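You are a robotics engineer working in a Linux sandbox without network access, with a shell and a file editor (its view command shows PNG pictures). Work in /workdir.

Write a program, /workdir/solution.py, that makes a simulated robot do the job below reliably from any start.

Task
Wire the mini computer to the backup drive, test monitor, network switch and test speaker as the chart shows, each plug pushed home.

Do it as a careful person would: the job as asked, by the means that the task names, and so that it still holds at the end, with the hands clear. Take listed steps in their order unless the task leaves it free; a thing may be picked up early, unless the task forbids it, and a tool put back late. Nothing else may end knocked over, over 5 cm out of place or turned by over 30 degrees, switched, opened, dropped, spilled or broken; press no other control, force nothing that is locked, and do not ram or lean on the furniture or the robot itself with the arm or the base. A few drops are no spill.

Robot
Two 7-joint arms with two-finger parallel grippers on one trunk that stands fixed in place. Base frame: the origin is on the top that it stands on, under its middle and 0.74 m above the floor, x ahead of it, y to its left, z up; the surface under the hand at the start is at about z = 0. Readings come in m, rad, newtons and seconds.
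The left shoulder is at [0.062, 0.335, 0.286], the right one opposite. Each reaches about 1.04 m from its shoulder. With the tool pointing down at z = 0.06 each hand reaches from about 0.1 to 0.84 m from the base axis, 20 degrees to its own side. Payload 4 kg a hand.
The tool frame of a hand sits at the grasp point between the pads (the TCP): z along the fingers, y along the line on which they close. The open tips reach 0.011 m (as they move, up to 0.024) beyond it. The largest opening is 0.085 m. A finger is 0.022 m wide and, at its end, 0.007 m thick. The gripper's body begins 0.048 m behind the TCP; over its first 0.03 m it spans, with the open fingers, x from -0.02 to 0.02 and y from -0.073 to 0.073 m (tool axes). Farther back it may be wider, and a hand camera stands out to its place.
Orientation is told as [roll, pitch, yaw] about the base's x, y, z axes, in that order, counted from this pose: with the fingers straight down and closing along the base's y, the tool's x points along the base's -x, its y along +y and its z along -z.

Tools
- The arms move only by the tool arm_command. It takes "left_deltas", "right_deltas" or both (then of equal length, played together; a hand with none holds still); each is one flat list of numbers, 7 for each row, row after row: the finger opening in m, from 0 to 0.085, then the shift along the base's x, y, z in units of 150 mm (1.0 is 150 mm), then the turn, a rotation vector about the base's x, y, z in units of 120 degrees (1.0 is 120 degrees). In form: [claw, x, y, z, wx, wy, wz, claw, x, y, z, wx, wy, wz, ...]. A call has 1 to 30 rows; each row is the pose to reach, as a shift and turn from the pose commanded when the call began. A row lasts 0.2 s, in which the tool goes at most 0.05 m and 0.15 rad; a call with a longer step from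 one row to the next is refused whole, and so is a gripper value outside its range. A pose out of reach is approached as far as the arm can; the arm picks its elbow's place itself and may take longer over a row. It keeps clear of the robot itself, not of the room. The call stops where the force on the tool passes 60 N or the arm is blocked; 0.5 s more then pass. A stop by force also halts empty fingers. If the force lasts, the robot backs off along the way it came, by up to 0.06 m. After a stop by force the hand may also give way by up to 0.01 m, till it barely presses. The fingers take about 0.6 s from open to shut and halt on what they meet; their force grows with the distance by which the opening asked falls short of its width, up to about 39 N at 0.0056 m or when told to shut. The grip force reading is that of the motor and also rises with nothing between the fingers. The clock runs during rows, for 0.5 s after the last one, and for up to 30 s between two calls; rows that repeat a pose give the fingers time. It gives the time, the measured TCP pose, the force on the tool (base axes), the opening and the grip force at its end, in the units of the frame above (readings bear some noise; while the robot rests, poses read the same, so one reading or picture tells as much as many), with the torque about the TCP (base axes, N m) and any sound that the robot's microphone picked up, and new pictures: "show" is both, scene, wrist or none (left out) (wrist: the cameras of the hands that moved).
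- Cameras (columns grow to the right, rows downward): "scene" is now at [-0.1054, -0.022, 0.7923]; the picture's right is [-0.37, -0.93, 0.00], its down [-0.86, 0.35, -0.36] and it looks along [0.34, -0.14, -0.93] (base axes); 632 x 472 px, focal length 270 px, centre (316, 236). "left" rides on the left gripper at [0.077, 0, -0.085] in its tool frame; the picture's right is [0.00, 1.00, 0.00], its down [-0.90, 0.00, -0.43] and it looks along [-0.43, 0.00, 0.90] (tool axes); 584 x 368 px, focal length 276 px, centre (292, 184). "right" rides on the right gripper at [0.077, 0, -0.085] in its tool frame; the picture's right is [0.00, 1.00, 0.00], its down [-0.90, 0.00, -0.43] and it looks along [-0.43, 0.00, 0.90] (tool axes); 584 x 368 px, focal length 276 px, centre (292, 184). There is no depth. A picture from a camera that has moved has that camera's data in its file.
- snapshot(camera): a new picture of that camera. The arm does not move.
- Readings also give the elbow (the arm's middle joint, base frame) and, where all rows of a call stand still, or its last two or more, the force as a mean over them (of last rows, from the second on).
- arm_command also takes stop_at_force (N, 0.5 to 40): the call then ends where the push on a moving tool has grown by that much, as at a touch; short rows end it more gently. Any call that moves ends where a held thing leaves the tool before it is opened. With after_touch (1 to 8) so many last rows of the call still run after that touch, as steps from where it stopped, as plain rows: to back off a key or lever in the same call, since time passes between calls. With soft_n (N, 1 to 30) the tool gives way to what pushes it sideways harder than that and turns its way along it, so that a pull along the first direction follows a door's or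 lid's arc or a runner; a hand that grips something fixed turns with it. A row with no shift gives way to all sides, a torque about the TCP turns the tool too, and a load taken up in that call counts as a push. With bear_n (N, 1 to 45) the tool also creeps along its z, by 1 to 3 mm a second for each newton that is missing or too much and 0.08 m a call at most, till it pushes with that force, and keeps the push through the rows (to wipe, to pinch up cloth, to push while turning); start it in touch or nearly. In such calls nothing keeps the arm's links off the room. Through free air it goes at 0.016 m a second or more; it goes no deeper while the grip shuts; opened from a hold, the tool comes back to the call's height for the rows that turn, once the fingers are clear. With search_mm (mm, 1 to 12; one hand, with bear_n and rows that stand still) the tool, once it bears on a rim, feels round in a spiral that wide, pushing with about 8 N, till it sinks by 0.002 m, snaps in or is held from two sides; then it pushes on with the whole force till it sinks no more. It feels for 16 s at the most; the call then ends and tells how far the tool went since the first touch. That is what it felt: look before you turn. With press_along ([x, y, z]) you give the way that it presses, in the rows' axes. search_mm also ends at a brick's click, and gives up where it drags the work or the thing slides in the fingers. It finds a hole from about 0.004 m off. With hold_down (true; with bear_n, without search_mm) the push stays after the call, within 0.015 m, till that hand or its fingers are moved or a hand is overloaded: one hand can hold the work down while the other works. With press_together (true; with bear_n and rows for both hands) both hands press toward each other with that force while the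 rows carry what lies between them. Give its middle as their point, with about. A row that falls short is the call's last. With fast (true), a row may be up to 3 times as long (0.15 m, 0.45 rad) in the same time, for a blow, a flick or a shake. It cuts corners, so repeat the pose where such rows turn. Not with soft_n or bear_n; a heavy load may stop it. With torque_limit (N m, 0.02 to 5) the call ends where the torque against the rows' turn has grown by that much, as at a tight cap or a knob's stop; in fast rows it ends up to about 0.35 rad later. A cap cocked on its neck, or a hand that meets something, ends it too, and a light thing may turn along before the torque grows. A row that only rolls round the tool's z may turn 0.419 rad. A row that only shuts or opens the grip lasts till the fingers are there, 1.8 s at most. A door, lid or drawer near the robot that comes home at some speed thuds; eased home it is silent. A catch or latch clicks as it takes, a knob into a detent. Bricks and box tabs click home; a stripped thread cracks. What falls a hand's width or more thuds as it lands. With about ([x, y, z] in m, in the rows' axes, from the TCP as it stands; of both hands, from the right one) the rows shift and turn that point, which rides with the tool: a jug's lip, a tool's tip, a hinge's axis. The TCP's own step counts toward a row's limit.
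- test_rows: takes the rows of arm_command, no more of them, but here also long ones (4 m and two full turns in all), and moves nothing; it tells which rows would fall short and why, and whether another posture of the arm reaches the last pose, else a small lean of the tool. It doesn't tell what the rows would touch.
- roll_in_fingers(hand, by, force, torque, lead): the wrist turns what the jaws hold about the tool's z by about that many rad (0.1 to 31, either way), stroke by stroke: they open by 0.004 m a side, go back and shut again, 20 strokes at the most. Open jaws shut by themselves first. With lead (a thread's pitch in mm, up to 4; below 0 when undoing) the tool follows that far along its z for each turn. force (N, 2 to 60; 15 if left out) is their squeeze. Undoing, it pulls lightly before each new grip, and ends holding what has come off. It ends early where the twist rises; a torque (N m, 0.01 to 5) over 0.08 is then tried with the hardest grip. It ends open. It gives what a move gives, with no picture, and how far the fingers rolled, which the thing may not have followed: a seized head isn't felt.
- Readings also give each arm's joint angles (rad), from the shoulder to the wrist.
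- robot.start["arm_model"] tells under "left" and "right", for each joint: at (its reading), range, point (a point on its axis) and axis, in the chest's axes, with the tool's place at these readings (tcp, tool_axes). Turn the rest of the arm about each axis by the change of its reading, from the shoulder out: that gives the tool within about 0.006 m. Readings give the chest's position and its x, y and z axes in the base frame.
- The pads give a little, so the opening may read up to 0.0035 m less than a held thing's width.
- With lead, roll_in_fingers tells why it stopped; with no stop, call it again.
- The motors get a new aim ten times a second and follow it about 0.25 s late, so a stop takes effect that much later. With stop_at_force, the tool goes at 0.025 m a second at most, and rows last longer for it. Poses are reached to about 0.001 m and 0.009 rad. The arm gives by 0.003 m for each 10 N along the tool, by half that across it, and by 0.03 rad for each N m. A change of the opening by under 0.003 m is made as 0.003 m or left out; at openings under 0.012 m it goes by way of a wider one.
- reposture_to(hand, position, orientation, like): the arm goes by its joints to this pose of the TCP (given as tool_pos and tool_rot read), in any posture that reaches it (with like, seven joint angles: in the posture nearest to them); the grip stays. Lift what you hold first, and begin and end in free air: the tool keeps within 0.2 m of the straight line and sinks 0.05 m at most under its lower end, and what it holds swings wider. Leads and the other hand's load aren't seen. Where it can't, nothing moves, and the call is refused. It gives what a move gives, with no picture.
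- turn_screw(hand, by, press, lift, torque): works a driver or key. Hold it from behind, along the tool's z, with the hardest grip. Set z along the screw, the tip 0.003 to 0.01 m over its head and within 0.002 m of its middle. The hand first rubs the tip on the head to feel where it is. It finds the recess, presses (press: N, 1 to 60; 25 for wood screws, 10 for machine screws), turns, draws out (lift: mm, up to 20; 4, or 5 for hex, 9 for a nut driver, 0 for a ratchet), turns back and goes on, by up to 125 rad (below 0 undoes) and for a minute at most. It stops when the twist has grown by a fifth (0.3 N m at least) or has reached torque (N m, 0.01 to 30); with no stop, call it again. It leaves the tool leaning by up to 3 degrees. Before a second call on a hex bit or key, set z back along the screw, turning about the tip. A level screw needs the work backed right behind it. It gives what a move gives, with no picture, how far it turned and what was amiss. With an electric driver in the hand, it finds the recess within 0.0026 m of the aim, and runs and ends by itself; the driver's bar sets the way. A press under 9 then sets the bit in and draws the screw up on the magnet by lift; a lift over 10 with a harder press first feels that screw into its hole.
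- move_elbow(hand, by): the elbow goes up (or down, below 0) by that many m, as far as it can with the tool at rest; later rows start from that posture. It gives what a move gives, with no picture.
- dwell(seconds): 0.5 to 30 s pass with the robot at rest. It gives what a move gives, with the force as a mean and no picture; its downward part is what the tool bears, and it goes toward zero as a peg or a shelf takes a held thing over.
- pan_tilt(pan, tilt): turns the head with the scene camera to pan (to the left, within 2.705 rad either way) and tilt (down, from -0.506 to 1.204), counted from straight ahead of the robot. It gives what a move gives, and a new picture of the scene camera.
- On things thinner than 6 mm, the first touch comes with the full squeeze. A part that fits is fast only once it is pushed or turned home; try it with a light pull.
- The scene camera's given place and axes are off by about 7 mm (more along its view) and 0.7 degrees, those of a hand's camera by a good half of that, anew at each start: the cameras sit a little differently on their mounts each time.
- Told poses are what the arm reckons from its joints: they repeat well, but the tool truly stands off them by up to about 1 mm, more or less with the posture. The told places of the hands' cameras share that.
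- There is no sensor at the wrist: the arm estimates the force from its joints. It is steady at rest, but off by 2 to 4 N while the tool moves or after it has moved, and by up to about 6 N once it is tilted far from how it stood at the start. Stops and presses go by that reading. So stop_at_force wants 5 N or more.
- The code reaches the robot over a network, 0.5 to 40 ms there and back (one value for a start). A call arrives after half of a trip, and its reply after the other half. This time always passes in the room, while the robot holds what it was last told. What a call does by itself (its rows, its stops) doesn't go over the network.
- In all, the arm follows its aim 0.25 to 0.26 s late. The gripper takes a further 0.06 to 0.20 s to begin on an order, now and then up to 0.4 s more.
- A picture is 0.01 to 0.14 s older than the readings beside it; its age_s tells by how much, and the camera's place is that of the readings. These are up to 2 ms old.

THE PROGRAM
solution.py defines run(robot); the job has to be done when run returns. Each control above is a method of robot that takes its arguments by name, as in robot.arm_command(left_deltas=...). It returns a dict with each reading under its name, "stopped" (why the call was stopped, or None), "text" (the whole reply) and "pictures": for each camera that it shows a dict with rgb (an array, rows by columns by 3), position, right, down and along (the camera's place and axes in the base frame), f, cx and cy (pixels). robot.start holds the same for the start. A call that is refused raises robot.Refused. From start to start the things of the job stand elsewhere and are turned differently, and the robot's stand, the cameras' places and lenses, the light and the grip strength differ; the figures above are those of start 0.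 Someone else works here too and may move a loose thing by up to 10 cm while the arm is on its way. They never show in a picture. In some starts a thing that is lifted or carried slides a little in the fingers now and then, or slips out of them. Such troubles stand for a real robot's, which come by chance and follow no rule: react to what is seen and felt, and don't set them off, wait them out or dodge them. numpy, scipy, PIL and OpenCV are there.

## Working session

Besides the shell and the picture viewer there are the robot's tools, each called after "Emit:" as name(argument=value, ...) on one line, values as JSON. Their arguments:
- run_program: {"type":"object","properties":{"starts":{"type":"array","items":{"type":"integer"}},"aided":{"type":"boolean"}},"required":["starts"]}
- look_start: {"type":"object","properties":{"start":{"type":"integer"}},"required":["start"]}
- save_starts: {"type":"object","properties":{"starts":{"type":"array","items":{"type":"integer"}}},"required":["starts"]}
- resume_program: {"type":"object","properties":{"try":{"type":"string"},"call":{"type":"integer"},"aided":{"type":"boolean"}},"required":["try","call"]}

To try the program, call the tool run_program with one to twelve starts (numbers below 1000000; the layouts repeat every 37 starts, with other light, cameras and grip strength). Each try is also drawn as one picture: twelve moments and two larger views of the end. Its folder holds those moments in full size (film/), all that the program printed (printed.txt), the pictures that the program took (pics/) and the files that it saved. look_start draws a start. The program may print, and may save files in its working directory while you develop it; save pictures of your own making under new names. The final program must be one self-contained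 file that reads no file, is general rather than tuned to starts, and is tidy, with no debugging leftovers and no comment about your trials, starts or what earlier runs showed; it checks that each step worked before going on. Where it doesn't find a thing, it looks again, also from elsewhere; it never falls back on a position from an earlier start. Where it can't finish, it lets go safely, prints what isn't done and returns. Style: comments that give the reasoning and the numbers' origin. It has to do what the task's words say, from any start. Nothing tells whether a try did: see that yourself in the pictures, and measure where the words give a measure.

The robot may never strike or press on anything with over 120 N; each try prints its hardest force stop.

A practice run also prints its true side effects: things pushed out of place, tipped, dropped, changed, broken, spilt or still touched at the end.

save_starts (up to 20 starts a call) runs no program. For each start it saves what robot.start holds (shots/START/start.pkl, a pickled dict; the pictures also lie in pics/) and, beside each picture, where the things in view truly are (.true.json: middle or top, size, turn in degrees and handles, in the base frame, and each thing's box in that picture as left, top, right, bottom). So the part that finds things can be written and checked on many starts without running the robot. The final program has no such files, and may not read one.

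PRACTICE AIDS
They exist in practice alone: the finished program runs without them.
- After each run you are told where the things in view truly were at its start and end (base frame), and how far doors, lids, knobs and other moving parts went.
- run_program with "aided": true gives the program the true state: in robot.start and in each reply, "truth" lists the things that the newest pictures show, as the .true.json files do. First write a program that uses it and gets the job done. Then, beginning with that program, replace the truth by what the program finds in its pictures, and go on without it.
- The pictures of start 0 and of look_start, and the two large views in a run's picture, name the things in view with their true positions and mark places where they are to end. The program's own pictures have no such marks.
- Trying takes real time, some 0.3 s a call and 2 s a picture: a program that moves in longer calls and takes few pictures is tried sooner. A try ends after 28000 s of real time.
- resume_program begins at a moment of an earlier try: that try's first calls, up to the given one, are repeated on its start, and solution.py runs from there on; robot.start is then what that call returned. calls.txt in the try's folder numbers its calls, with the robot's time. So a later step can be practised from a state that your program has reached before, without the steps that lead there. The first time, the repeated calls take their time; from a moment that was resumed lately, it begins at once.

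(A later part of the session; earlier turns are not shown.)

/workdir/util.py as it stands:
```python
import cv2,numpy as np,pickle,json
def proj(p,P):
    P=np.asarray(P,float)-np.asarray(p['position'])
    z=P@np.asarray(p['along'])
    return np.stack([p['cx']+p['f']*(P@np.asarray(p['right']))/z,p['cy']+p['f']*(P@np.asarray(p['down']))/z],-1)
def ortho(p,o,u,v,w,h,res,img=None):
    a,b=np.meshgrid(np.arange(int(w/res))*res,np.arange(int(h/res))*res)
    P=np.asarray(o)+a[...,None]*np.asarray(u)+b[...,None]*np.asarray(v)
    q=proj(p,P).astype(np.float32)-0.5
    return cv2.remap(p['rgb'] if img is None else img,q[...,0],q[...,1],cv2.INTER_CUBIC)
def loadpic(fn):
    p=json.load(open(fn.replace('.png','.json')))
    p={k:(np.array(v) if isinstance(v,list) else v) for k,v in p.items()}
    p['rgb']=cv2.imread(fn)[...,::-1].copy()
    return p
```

```bash
cd /workdir && ls runs | tail -30; ls runs/028_start1115 runs/028_start1115/pics | head -150; cat runs/028_start1115/printed.txt; cat runs/028_start1140/printed.txt; cat t29.py; cat t30.py; cat /tmp/sheet.py
```

```text
025_start21
025_start22
025_start23
025_start24
025_start25
025_start26
025_start27
025_start28
025_start29
026_start30
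026_start31
026_start32
026_start33
026_start34
026_start35
026_start36
027_start23
028_start1113
028_start1115
028_start1117
028_start1121
028_start1124
028_start1125
028_start1127
028_start1128
028_start1129
028_start1133
028_start1140
028_start1146
029_start1115
runs/028_start1115:
calls.txt
film
film.png
pics
printed.txt
solution.py

runs/028_start1115/pics:
000_left.json
000_left.png
000_right.json
000_right.png
000_scene.json
000_scene.png
005_right.json
005_right.png
006_right.json
006_right.png
013_left.json
013_left.png
015_left.json
015_left.png
022_right.json
022_right.png
027_right.json
027_right.png
034_left.json
034_left.png
040_left.json
040_left.png
044_left.json
044_left.png
049_left.json
049_left.png
058_left.json
058_left.png
063_left.json
063_left.png
068_left.json
068_left.png
072_left.json
072_left.png
077_left.json
077_left.png
082_left.json
082_left.png
086_left.json
086_left.png
091_left.json
091_left.png
096_left.json
096_left.png
101_left.json
101_left.png
105_left.json
105_left.png
127_left.json
127_left.png
132_left.json
132_left.png
136_left.json
136_left.png
141_left.json
141_left.png
145_left.json
145_left.png
150_left.json
150_left.png
173_left.json
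173_left.png
177_left.json
177_left.png
181_left.json
181_left.png
186_left.json
186_left.png
198_left.json
198_left.png
203_left.json
203_left.png
207_left.json
207_left.png
211_left.json
211_left.png
216_left.json
216_left.png
220_left.json
220_left.png
246_left.json
246_left.png
250_left.json
250_left.png
257_left.json
257_left.png
262_left.json
262_left.png
266_left.json
266_left.png
270_left.json
270_left.png
289_left.json
289_left.png
294_left.json
294_left.png
298_left.json
298_left.png
310_left.json
310_left.png
314_left.json
314_left.png
319_left.json
319_left.png
326_left.json
326_left.png
329_left.json
329_left.png
338_left.json
338_left.png
342_left.json
342_left.png
347_left.json
347_left.png
351_left.json
351_left.png
356_right.json
356_right.png
361_right.json
361_right.png
365_right.json
365_right.png
369_right.json
369_right.png
375_left.json
375_left.png
379_left.json
379_left.png
391_left.json
391_left.png
395_left.json
395_left.png
399_left.json
399_left.png
403_left.json
403_left.png
407_left.json
407_left.png
411_left.json
411_left.png
416_left.json
Setback: the plug has slid in the fingers
Setback: the left arm was stopped on its way
Setback: not found: computer
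All plugs are home.
Setback: the right arm was stopped on its way
Setback: the right arm was stopped on its way
Setback: the plug has slid in the fingers
Setback: the fingers did not shut on the plug alone
Setback: the fingers did not shut on the plug alone
Setback: the plug does not show between the fingers
Setback: the plug is no longer where it was
Setback: the plug is no longer where it was
Setback: the plug is no longer where it was
Setback: the plug is no longer where it was
Not done: computer VIDEO
from off import *
from util import loadpic
from t12 import ENDS
import sys
def pview(fn):
    p=loadpic(fn);side='left' if 'left' in fn else 'right'
    cam=np.eye(4);cam[:3]=np.c_[p['right'],p['down'],p['along'],p['position']]
    cam[:3,:3]=Rotation.from_matrix(cam[:3,:3]).as_matrix()
    M=np.eye(4);M[:3]=np.c_[[0,1,0],[-.9,0,-.43],[-.43,0,.9],[.077,0,-.085]];M[:3,:3]=Rotation.from_matrix(M[:3,:3]).as_matrix()
    class H:pass
    h=H();h.reply={'pictures':{side:p}};h.side=side;h.at=cam@inv(M);h.mount=None;h.opening=OPEN
    return View(h)
def state23():
    class R:start=pickle.load(open('shots/0/start.pkl','rb'))
    b=Planner(R);b.ends=ENDS;P='runs/025_start23/pics/'
    for d,f in zip(DEVICES,('670_left','674_left','679_right','684_left','688_left')):
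        v=b.without_leads(pview(P+f+'.png'));c=v.camera@pose(z=.22)
        fr,m,s=search_front(v,d,pose(*c[:2,3]),.03,.05,3);b.devices[d]=fr
    b.seated=set(ENDS[:7]);b.home=set(ENDS[:7])
    return b,P
if __name__=='__main__':
    b,P=state23();print({d:ps(f) for d,f in b.devices.items()})
    for f in '443 466 488 532 554 576 619 641'.split():
        v=pview(P+f+'_left.png');b.look_at=lambda *a:v;b.loose['green']=[]
        b.scan(pose(*(v.camera@pose(z=.27))[:2,3]));e=ENDS[7];p=b.plug_for(e)
        legs=b.plan(e,p)
        so=[((r/20)**2,b.socket(e)@pose(roll=r)) for r in (0,-15,15,-30,30,40)]
        w=[b.best_leg(e,h,p,so,b.around('green',p))[0] for h in b.hands]
        print(f,ps(p),'direct',np.round(w,1),legs[0].grip.hand.side,[(tuple(l.grip)[2:],ps(l.target)) for l in legs],flush=True)
from t29 import *
import time
b,P=state23();e=ENDS[7]
so=[((r/20)**2,b.socket(e)@pose(roll=r)) for r in (0,-15,15,-30,30,40)]
for f in ('443','488','488','488','488'):
    v=pview(P+f+'_left.png');b.look_at=lambda *a:v;b.loose['green']=[]
    b.scan(pose(*(v.camera@pose(z=.27))[:2,3]));p=b.plug_for(e);t=time.time()
    legs=b.plan(e,p)
    print(f,ps(p),legs[0].grip.hand.side,[(tuple(l.grip)[2:],ps(l.target)) for l in legs],'%.0fs'%(time.time()-t),flush=True)
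    if not on_socket(legs[-1].target):b.left_at[e].append(legs[-1].target)
print('direct cost (best hand) by plug place and yaw')
for yaw in (0,17):
  for x in (.346,.32,.295,.27,.245):
    print(yaw,x,[round(min(b.best_leg(e,h,pose(x,y,.0055,yaw=yaw),so)[0] for h in b.hands),1) for y in (-.39,-.36,-.33,-.30,-.27)],flush=True)
import sys,glob,os,cv2,numpy as np
out=sys.argv[1]; files=sys.argv[3:]; cols=int(sys.argv[2])
ims=[]
for f in files:
    im=cv2.imread(f); im=cv2.resize(im,(584,368)); cv2.putText(im,f.replace('runs/','').replace('/pics',''),(4,16),0,0.5,(0,255,255),1); ims.append(im)
while len(ims)%cols: ims.append(np.zeros_like(ims[0]))
cv2.imwrite(out,np.vstack([np.hstack(ims[i:i+cols]) for i in range(0,len(ims),cols)]))
```

```bash
cd /workdir && ls runs/028_start1115/pics/*.png | sed 's/.*\///' | tr '\n' ' '; echo; ls runs/028_start1140/pics/*.png | sed 's/.*\///' | tr '\n' ' '; echo; sed -n '555,630p' runs/028_start1115/calls.txt | cut -c1-160
```

```text
000_left.png 000_right.png 000_scene.png 005_right.png 006_right.png 013_left.png 015_left.png 022_right.png 027_right.png 034_left.png 040_left.png 044_left.png 049_left.png 058_left.png 063_left.png 068_left.png 072_left.png 077_left.png 082_left.png 086_left.png 091_left.png 096_left.png 101_left.png 105_left.png 127_left.png 132_left.png 136_left.png 141_left.png 145_left.png 150_left.png 173_left.png 177_left.png 181_left.png 186_left.png 198_left.png 203_left.png 207_left.png 211_left.png 216_left.png 220_left.png 246_left.png 250_left.png 257_left.png 262_left.png 266_left.png 270_left.png 289_left.png 294_left.png 298_left.png 310_left.png 314_left.png 319_left.png 326_left.png 329_left.png 338_left.png 342_left.png 347_left.png 351_left.png 356_right.png 361_right.png 365_right.png 369_right.png 375_left.png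 379_left.png 391_left.png 395_left.png 399_left.png 403_left.png 407_left.png 411_left.png 416_left.png 423_right.png 427_right.png 435_right.png 439_right.png 443_right.png 447_right.png 472_right.png 476_right.png 489_left.png 493_left.png 501_left.png 505_left.png 509_left.png 513_left.png 537_left.png 541_left.png 548_left.png 552_left.png 560_left.png 564_left.png 568_left.png 572_left.png 598_left.png 602_left.png 607_right.png 613_left.png 617_left.png 621_left.png 625_left.png 629_left.png 633_left.png 637_left.png 641_left.png 647_right.png 651_right.png 655_right.png 662_right.png 665_right.png 683_right.png 687_right.png 691_right.png 696_left.png 700_left.png 705_right.png 711_left.png 715_left.png 719_left.png 724_right.png 728_right.png 733_right.png 737_right.png 742_left.png 747_right.png 751_right.png 756_right.png 761_left.png 765_left.png 
000_left.png 000_right.png 000_scene.png 005_right.png 006_right.png 013_left.png 015_left.png 021_right.png 026_right.png 033_left.png 039_left.png 044_left.png 048_left.png 053_left.png 062_left.png 068_right.png 074_left.png 079_left.png 084_left.png 088_left.png 093_left.png 098_left.png 103_left.png 107_left.png 112_left.png 134_left.png 138_left.png 143_left.png 147_left.png 152_left.png 156_left.png 180_left.png 184_left.png 188_left.png 193_left.png 206_left.png 211_left.png 215_left.png 219_left.png 224_left.png 228_left.png 249_left.png 254_left.png 261_left.png 265_left.png 273_left.png 277_left.png 281_left.png 286_left.png 290_left.png 308_left.png 312_left.png 318_right.png 324_right.png 329_right.png 333_right.png 341_right.png 345_right.png 350_right.png 361_right.png 366_right.png 377_right.png 381_right.png 393_right.png 398_right.png 402_right.png 406_right.png 413_right.png 417_right.png 425_right.png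 429_right.png 437_right.png 441_right.png 445_right.png 449_right.png 471_right.png 475_right.png 479_right.png 491_left.png 495_left.png 502_left.png 506_left.png 514_left.png 518_left.png 522_left.png 526_left.png 550_left.png 555_right.png 562_right.png 566_right.png 571_right.png 578_right.png 581_right.png 601_right.png 605_right.png 609_right.png 614_left.png 618_left.png 622_left.png 626_left.png 631_left.png 641_left.png 645_left.png 649_left.png 656_left.png 661_left.png 665_left.png 670_right.png 674_right.png 679_right.png 683_right.png 688_left.png 692_left.png 696_left.png 700_left.png 706_right.png 710_right.png 714_right.png 718_right.png 723_right.png 727_right.png 731_right.png 735_right.png 739_right.png 743_right.png 749_left.png 753_left.png 
555 1125.8 s arm_command
556 1138.8 s reposture_to
557 1142.0 s reposture_to
558 1144.0 s arm_command
559 1146.1 s arm_command
560 1148.2 s arm_command
561 1149.8 s reposture_to
562 1151.4 s arm_command
563 1154.2 s arm_command
564 1157.1 s arm_command
565 1159.7 s reposture_to
566 1161.5 s arm_command
567 1163.6 s arm_command
568 1165.6 s arm_command
569 1168.0 s reposture_to
570 1169.1 s arm_command
571 1170.2 s arm_command
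572 1171.8 s arm_command
573 1173.3 s reposture_to
574 1174.8 s arm_command
575 1175.9 s arm_command
576 1177.8 s arm_command
577 1179.1 s reposture_to
578 1180.4 s arm_command
579 1181.5 s arm_command
580 1184.2 s arm_command
581 1185.8 s reposture_to
582 1187.6 s arm_command
583 1188.7 s arm_command
584 1190.8 s arm_command
585 1192.2 s reposture_to
586 1193.3 s arm_command
587 1194.4 s arm_command
588 1195.9 s arm_command
589 1198.0 s reposture_to
590 1216.2 s reposture_to
591 1217.7 s arm_command
592 1219.0 s arm_command
593 1221.5 s arm_command
594 1223.1 s reposture_to
595 1225.2 s arm_command
596 1227.2 s arm_command
597 1232.5 s arm_command
598 1234.0 s reposture_to
599 1235.6 s arm_command
600 1239.3 s arm_command
601 1241.2 s arm_command
602 1243.1 s arm_command
603 1244.6 s arm_command
604 1249.3 s arm_command
605 1252.5 s arm_command
606 1253.8 s arm_command
607 1255.5 s arm_command
608 1256.5 s arm_command
609 1258.2 s arm_command
610 1265.8 s arm_command
611 1266.9 s arm_command
612 1267.6 s arm_command
613 1268.3 s arm_command
614 1269.0 s arm_command
615 1269.7 s arm_command
616 1270.4 s arm_command
617 1271.1 s arm_command
618 1271.8 s arm_command
619 1272.5 s arm_command
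620 1273.2 s arm_command
621 1273.9 s arm_command
622 1275.0 s arm_command
623 1276.3 s arm_command
624 1278.3 s arm_command
625 1280.4 s reposture_to
626 1281.7 s arm_command
627 1283.7 s arm_command
628 1285.8 s arm_command
629 1287.7 s reposture_to
630 1289.0 s arm_command
```

```bash
cd /workdir && P=runs/028_start1115/pics; python3 /tmp/sheet.py /tmp/a.png 3 $P/082_left.png $P/096_left.png $P/173_left.png $P/246_left.png $P/289_left.png $P/338_left.png $P/391_left.png $P/411_left.png $P/489_left.png $P/537_left.png $P/560_left.png $P/598_left.png; python3 /tmp/sheet.py /tmp/b.png 3 $P/602_left.png $P/607_right.png $P/613_left.png $P/617_left.png $P/621_left.png $P/625_left.png $P/629_left.png $P/633_left.png $P/637_left.png $P/641_left.png $P/647_right.png $P/651_right.png $P/655_right.png $P/662_right.png $P/665_right.png
```

```text
(no output)
```

View /tmp/a.png

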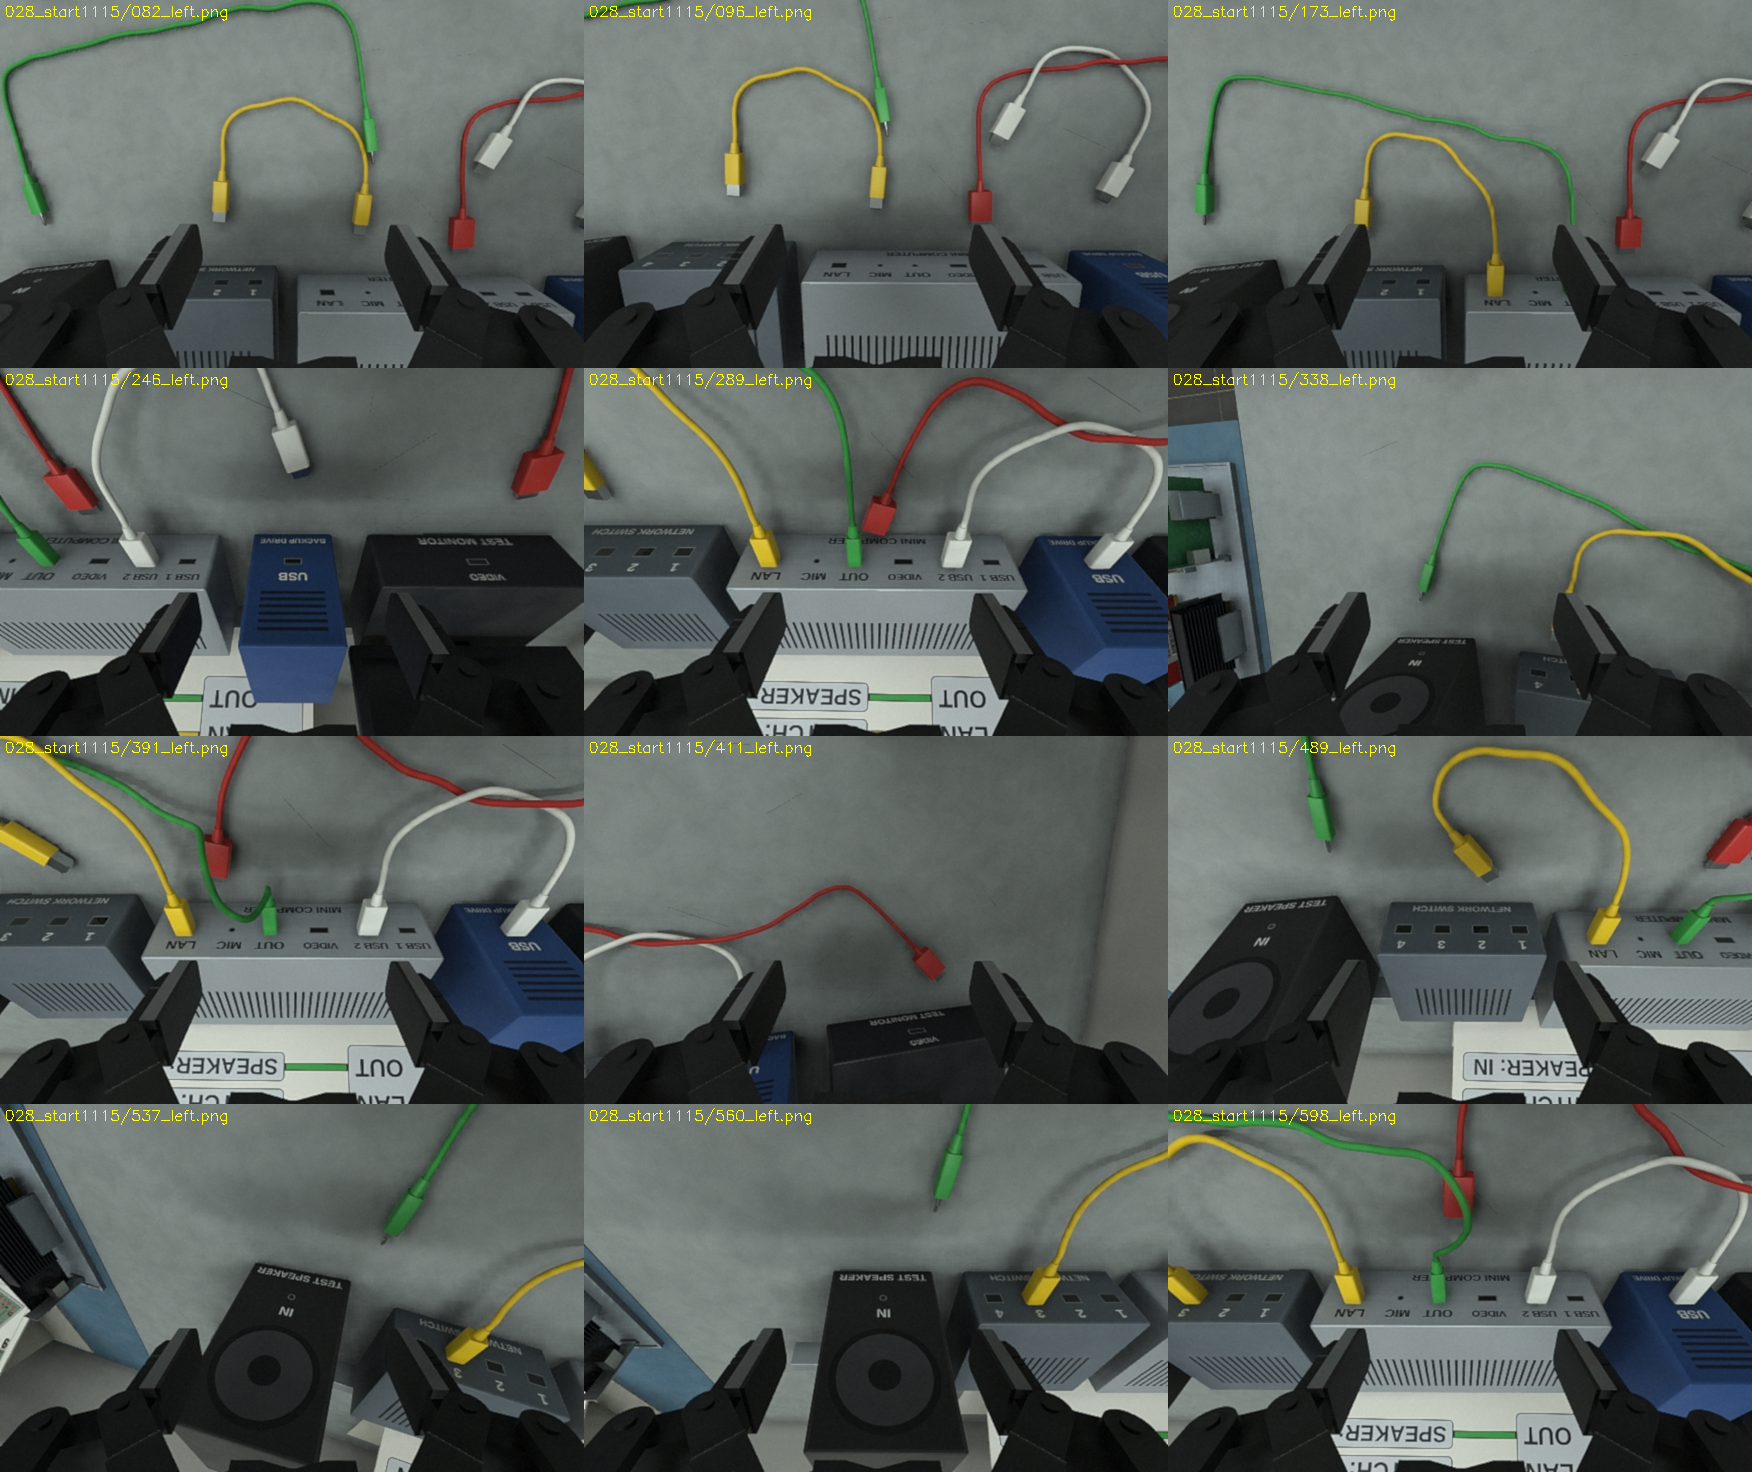

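View /tmp/b.png

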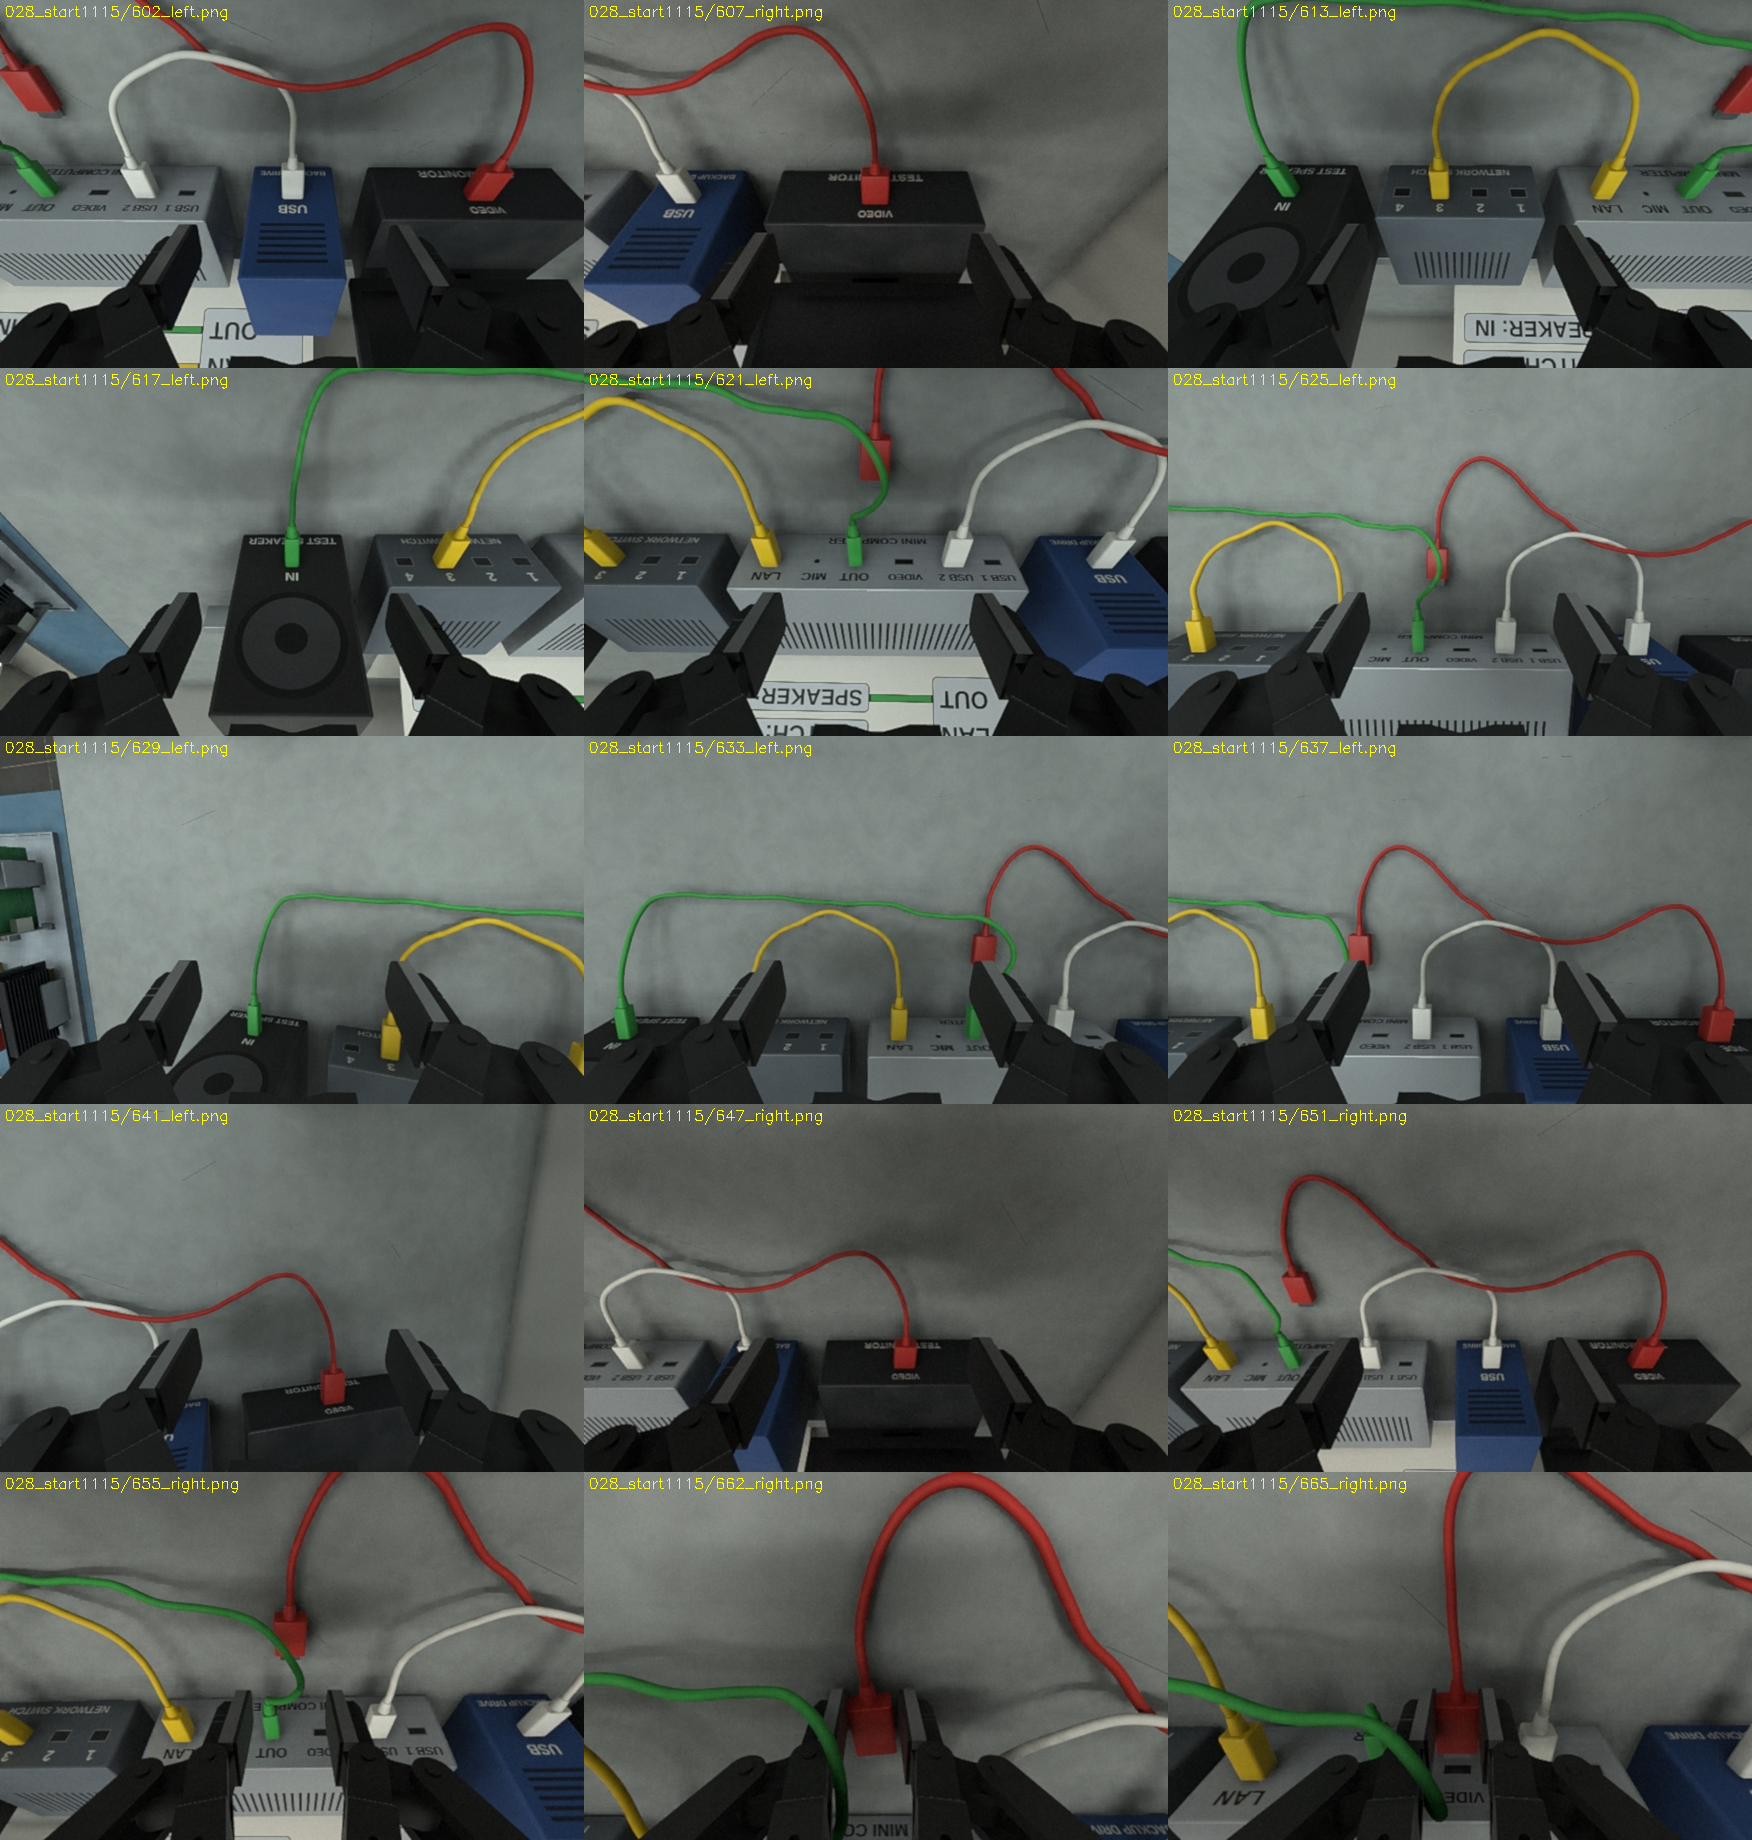

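```bash
cd /workdir && P=runs/028_start1115/pics; python3 /tmp/sheet.py /tmp/a.png 3 $P/294_left.png $P/298_left.png $P/310_left.png $P/314_left.png $P/319_left.png $P/326_left.png $P/329_left.png $P/342_left.png $P/347_left.png $P/369_right.png $P/375_left.png $P/379_left.png;  P=runs/028_start1140/pics; python3 /tmp/sheet.py /tmp/b.png 3 $P/084_left.png $P/098_left.png $P/180_left.png $P/211_left.png $P/249_left.png $P/286_left.png $P/308_left.png $P/312_left.png $P/318_right.png $P/324_right.png $P/329_right.png $P/333_right.png $P/341_right.png $P/350_right.png $P/366_right.png
```

```text
(no output)
```

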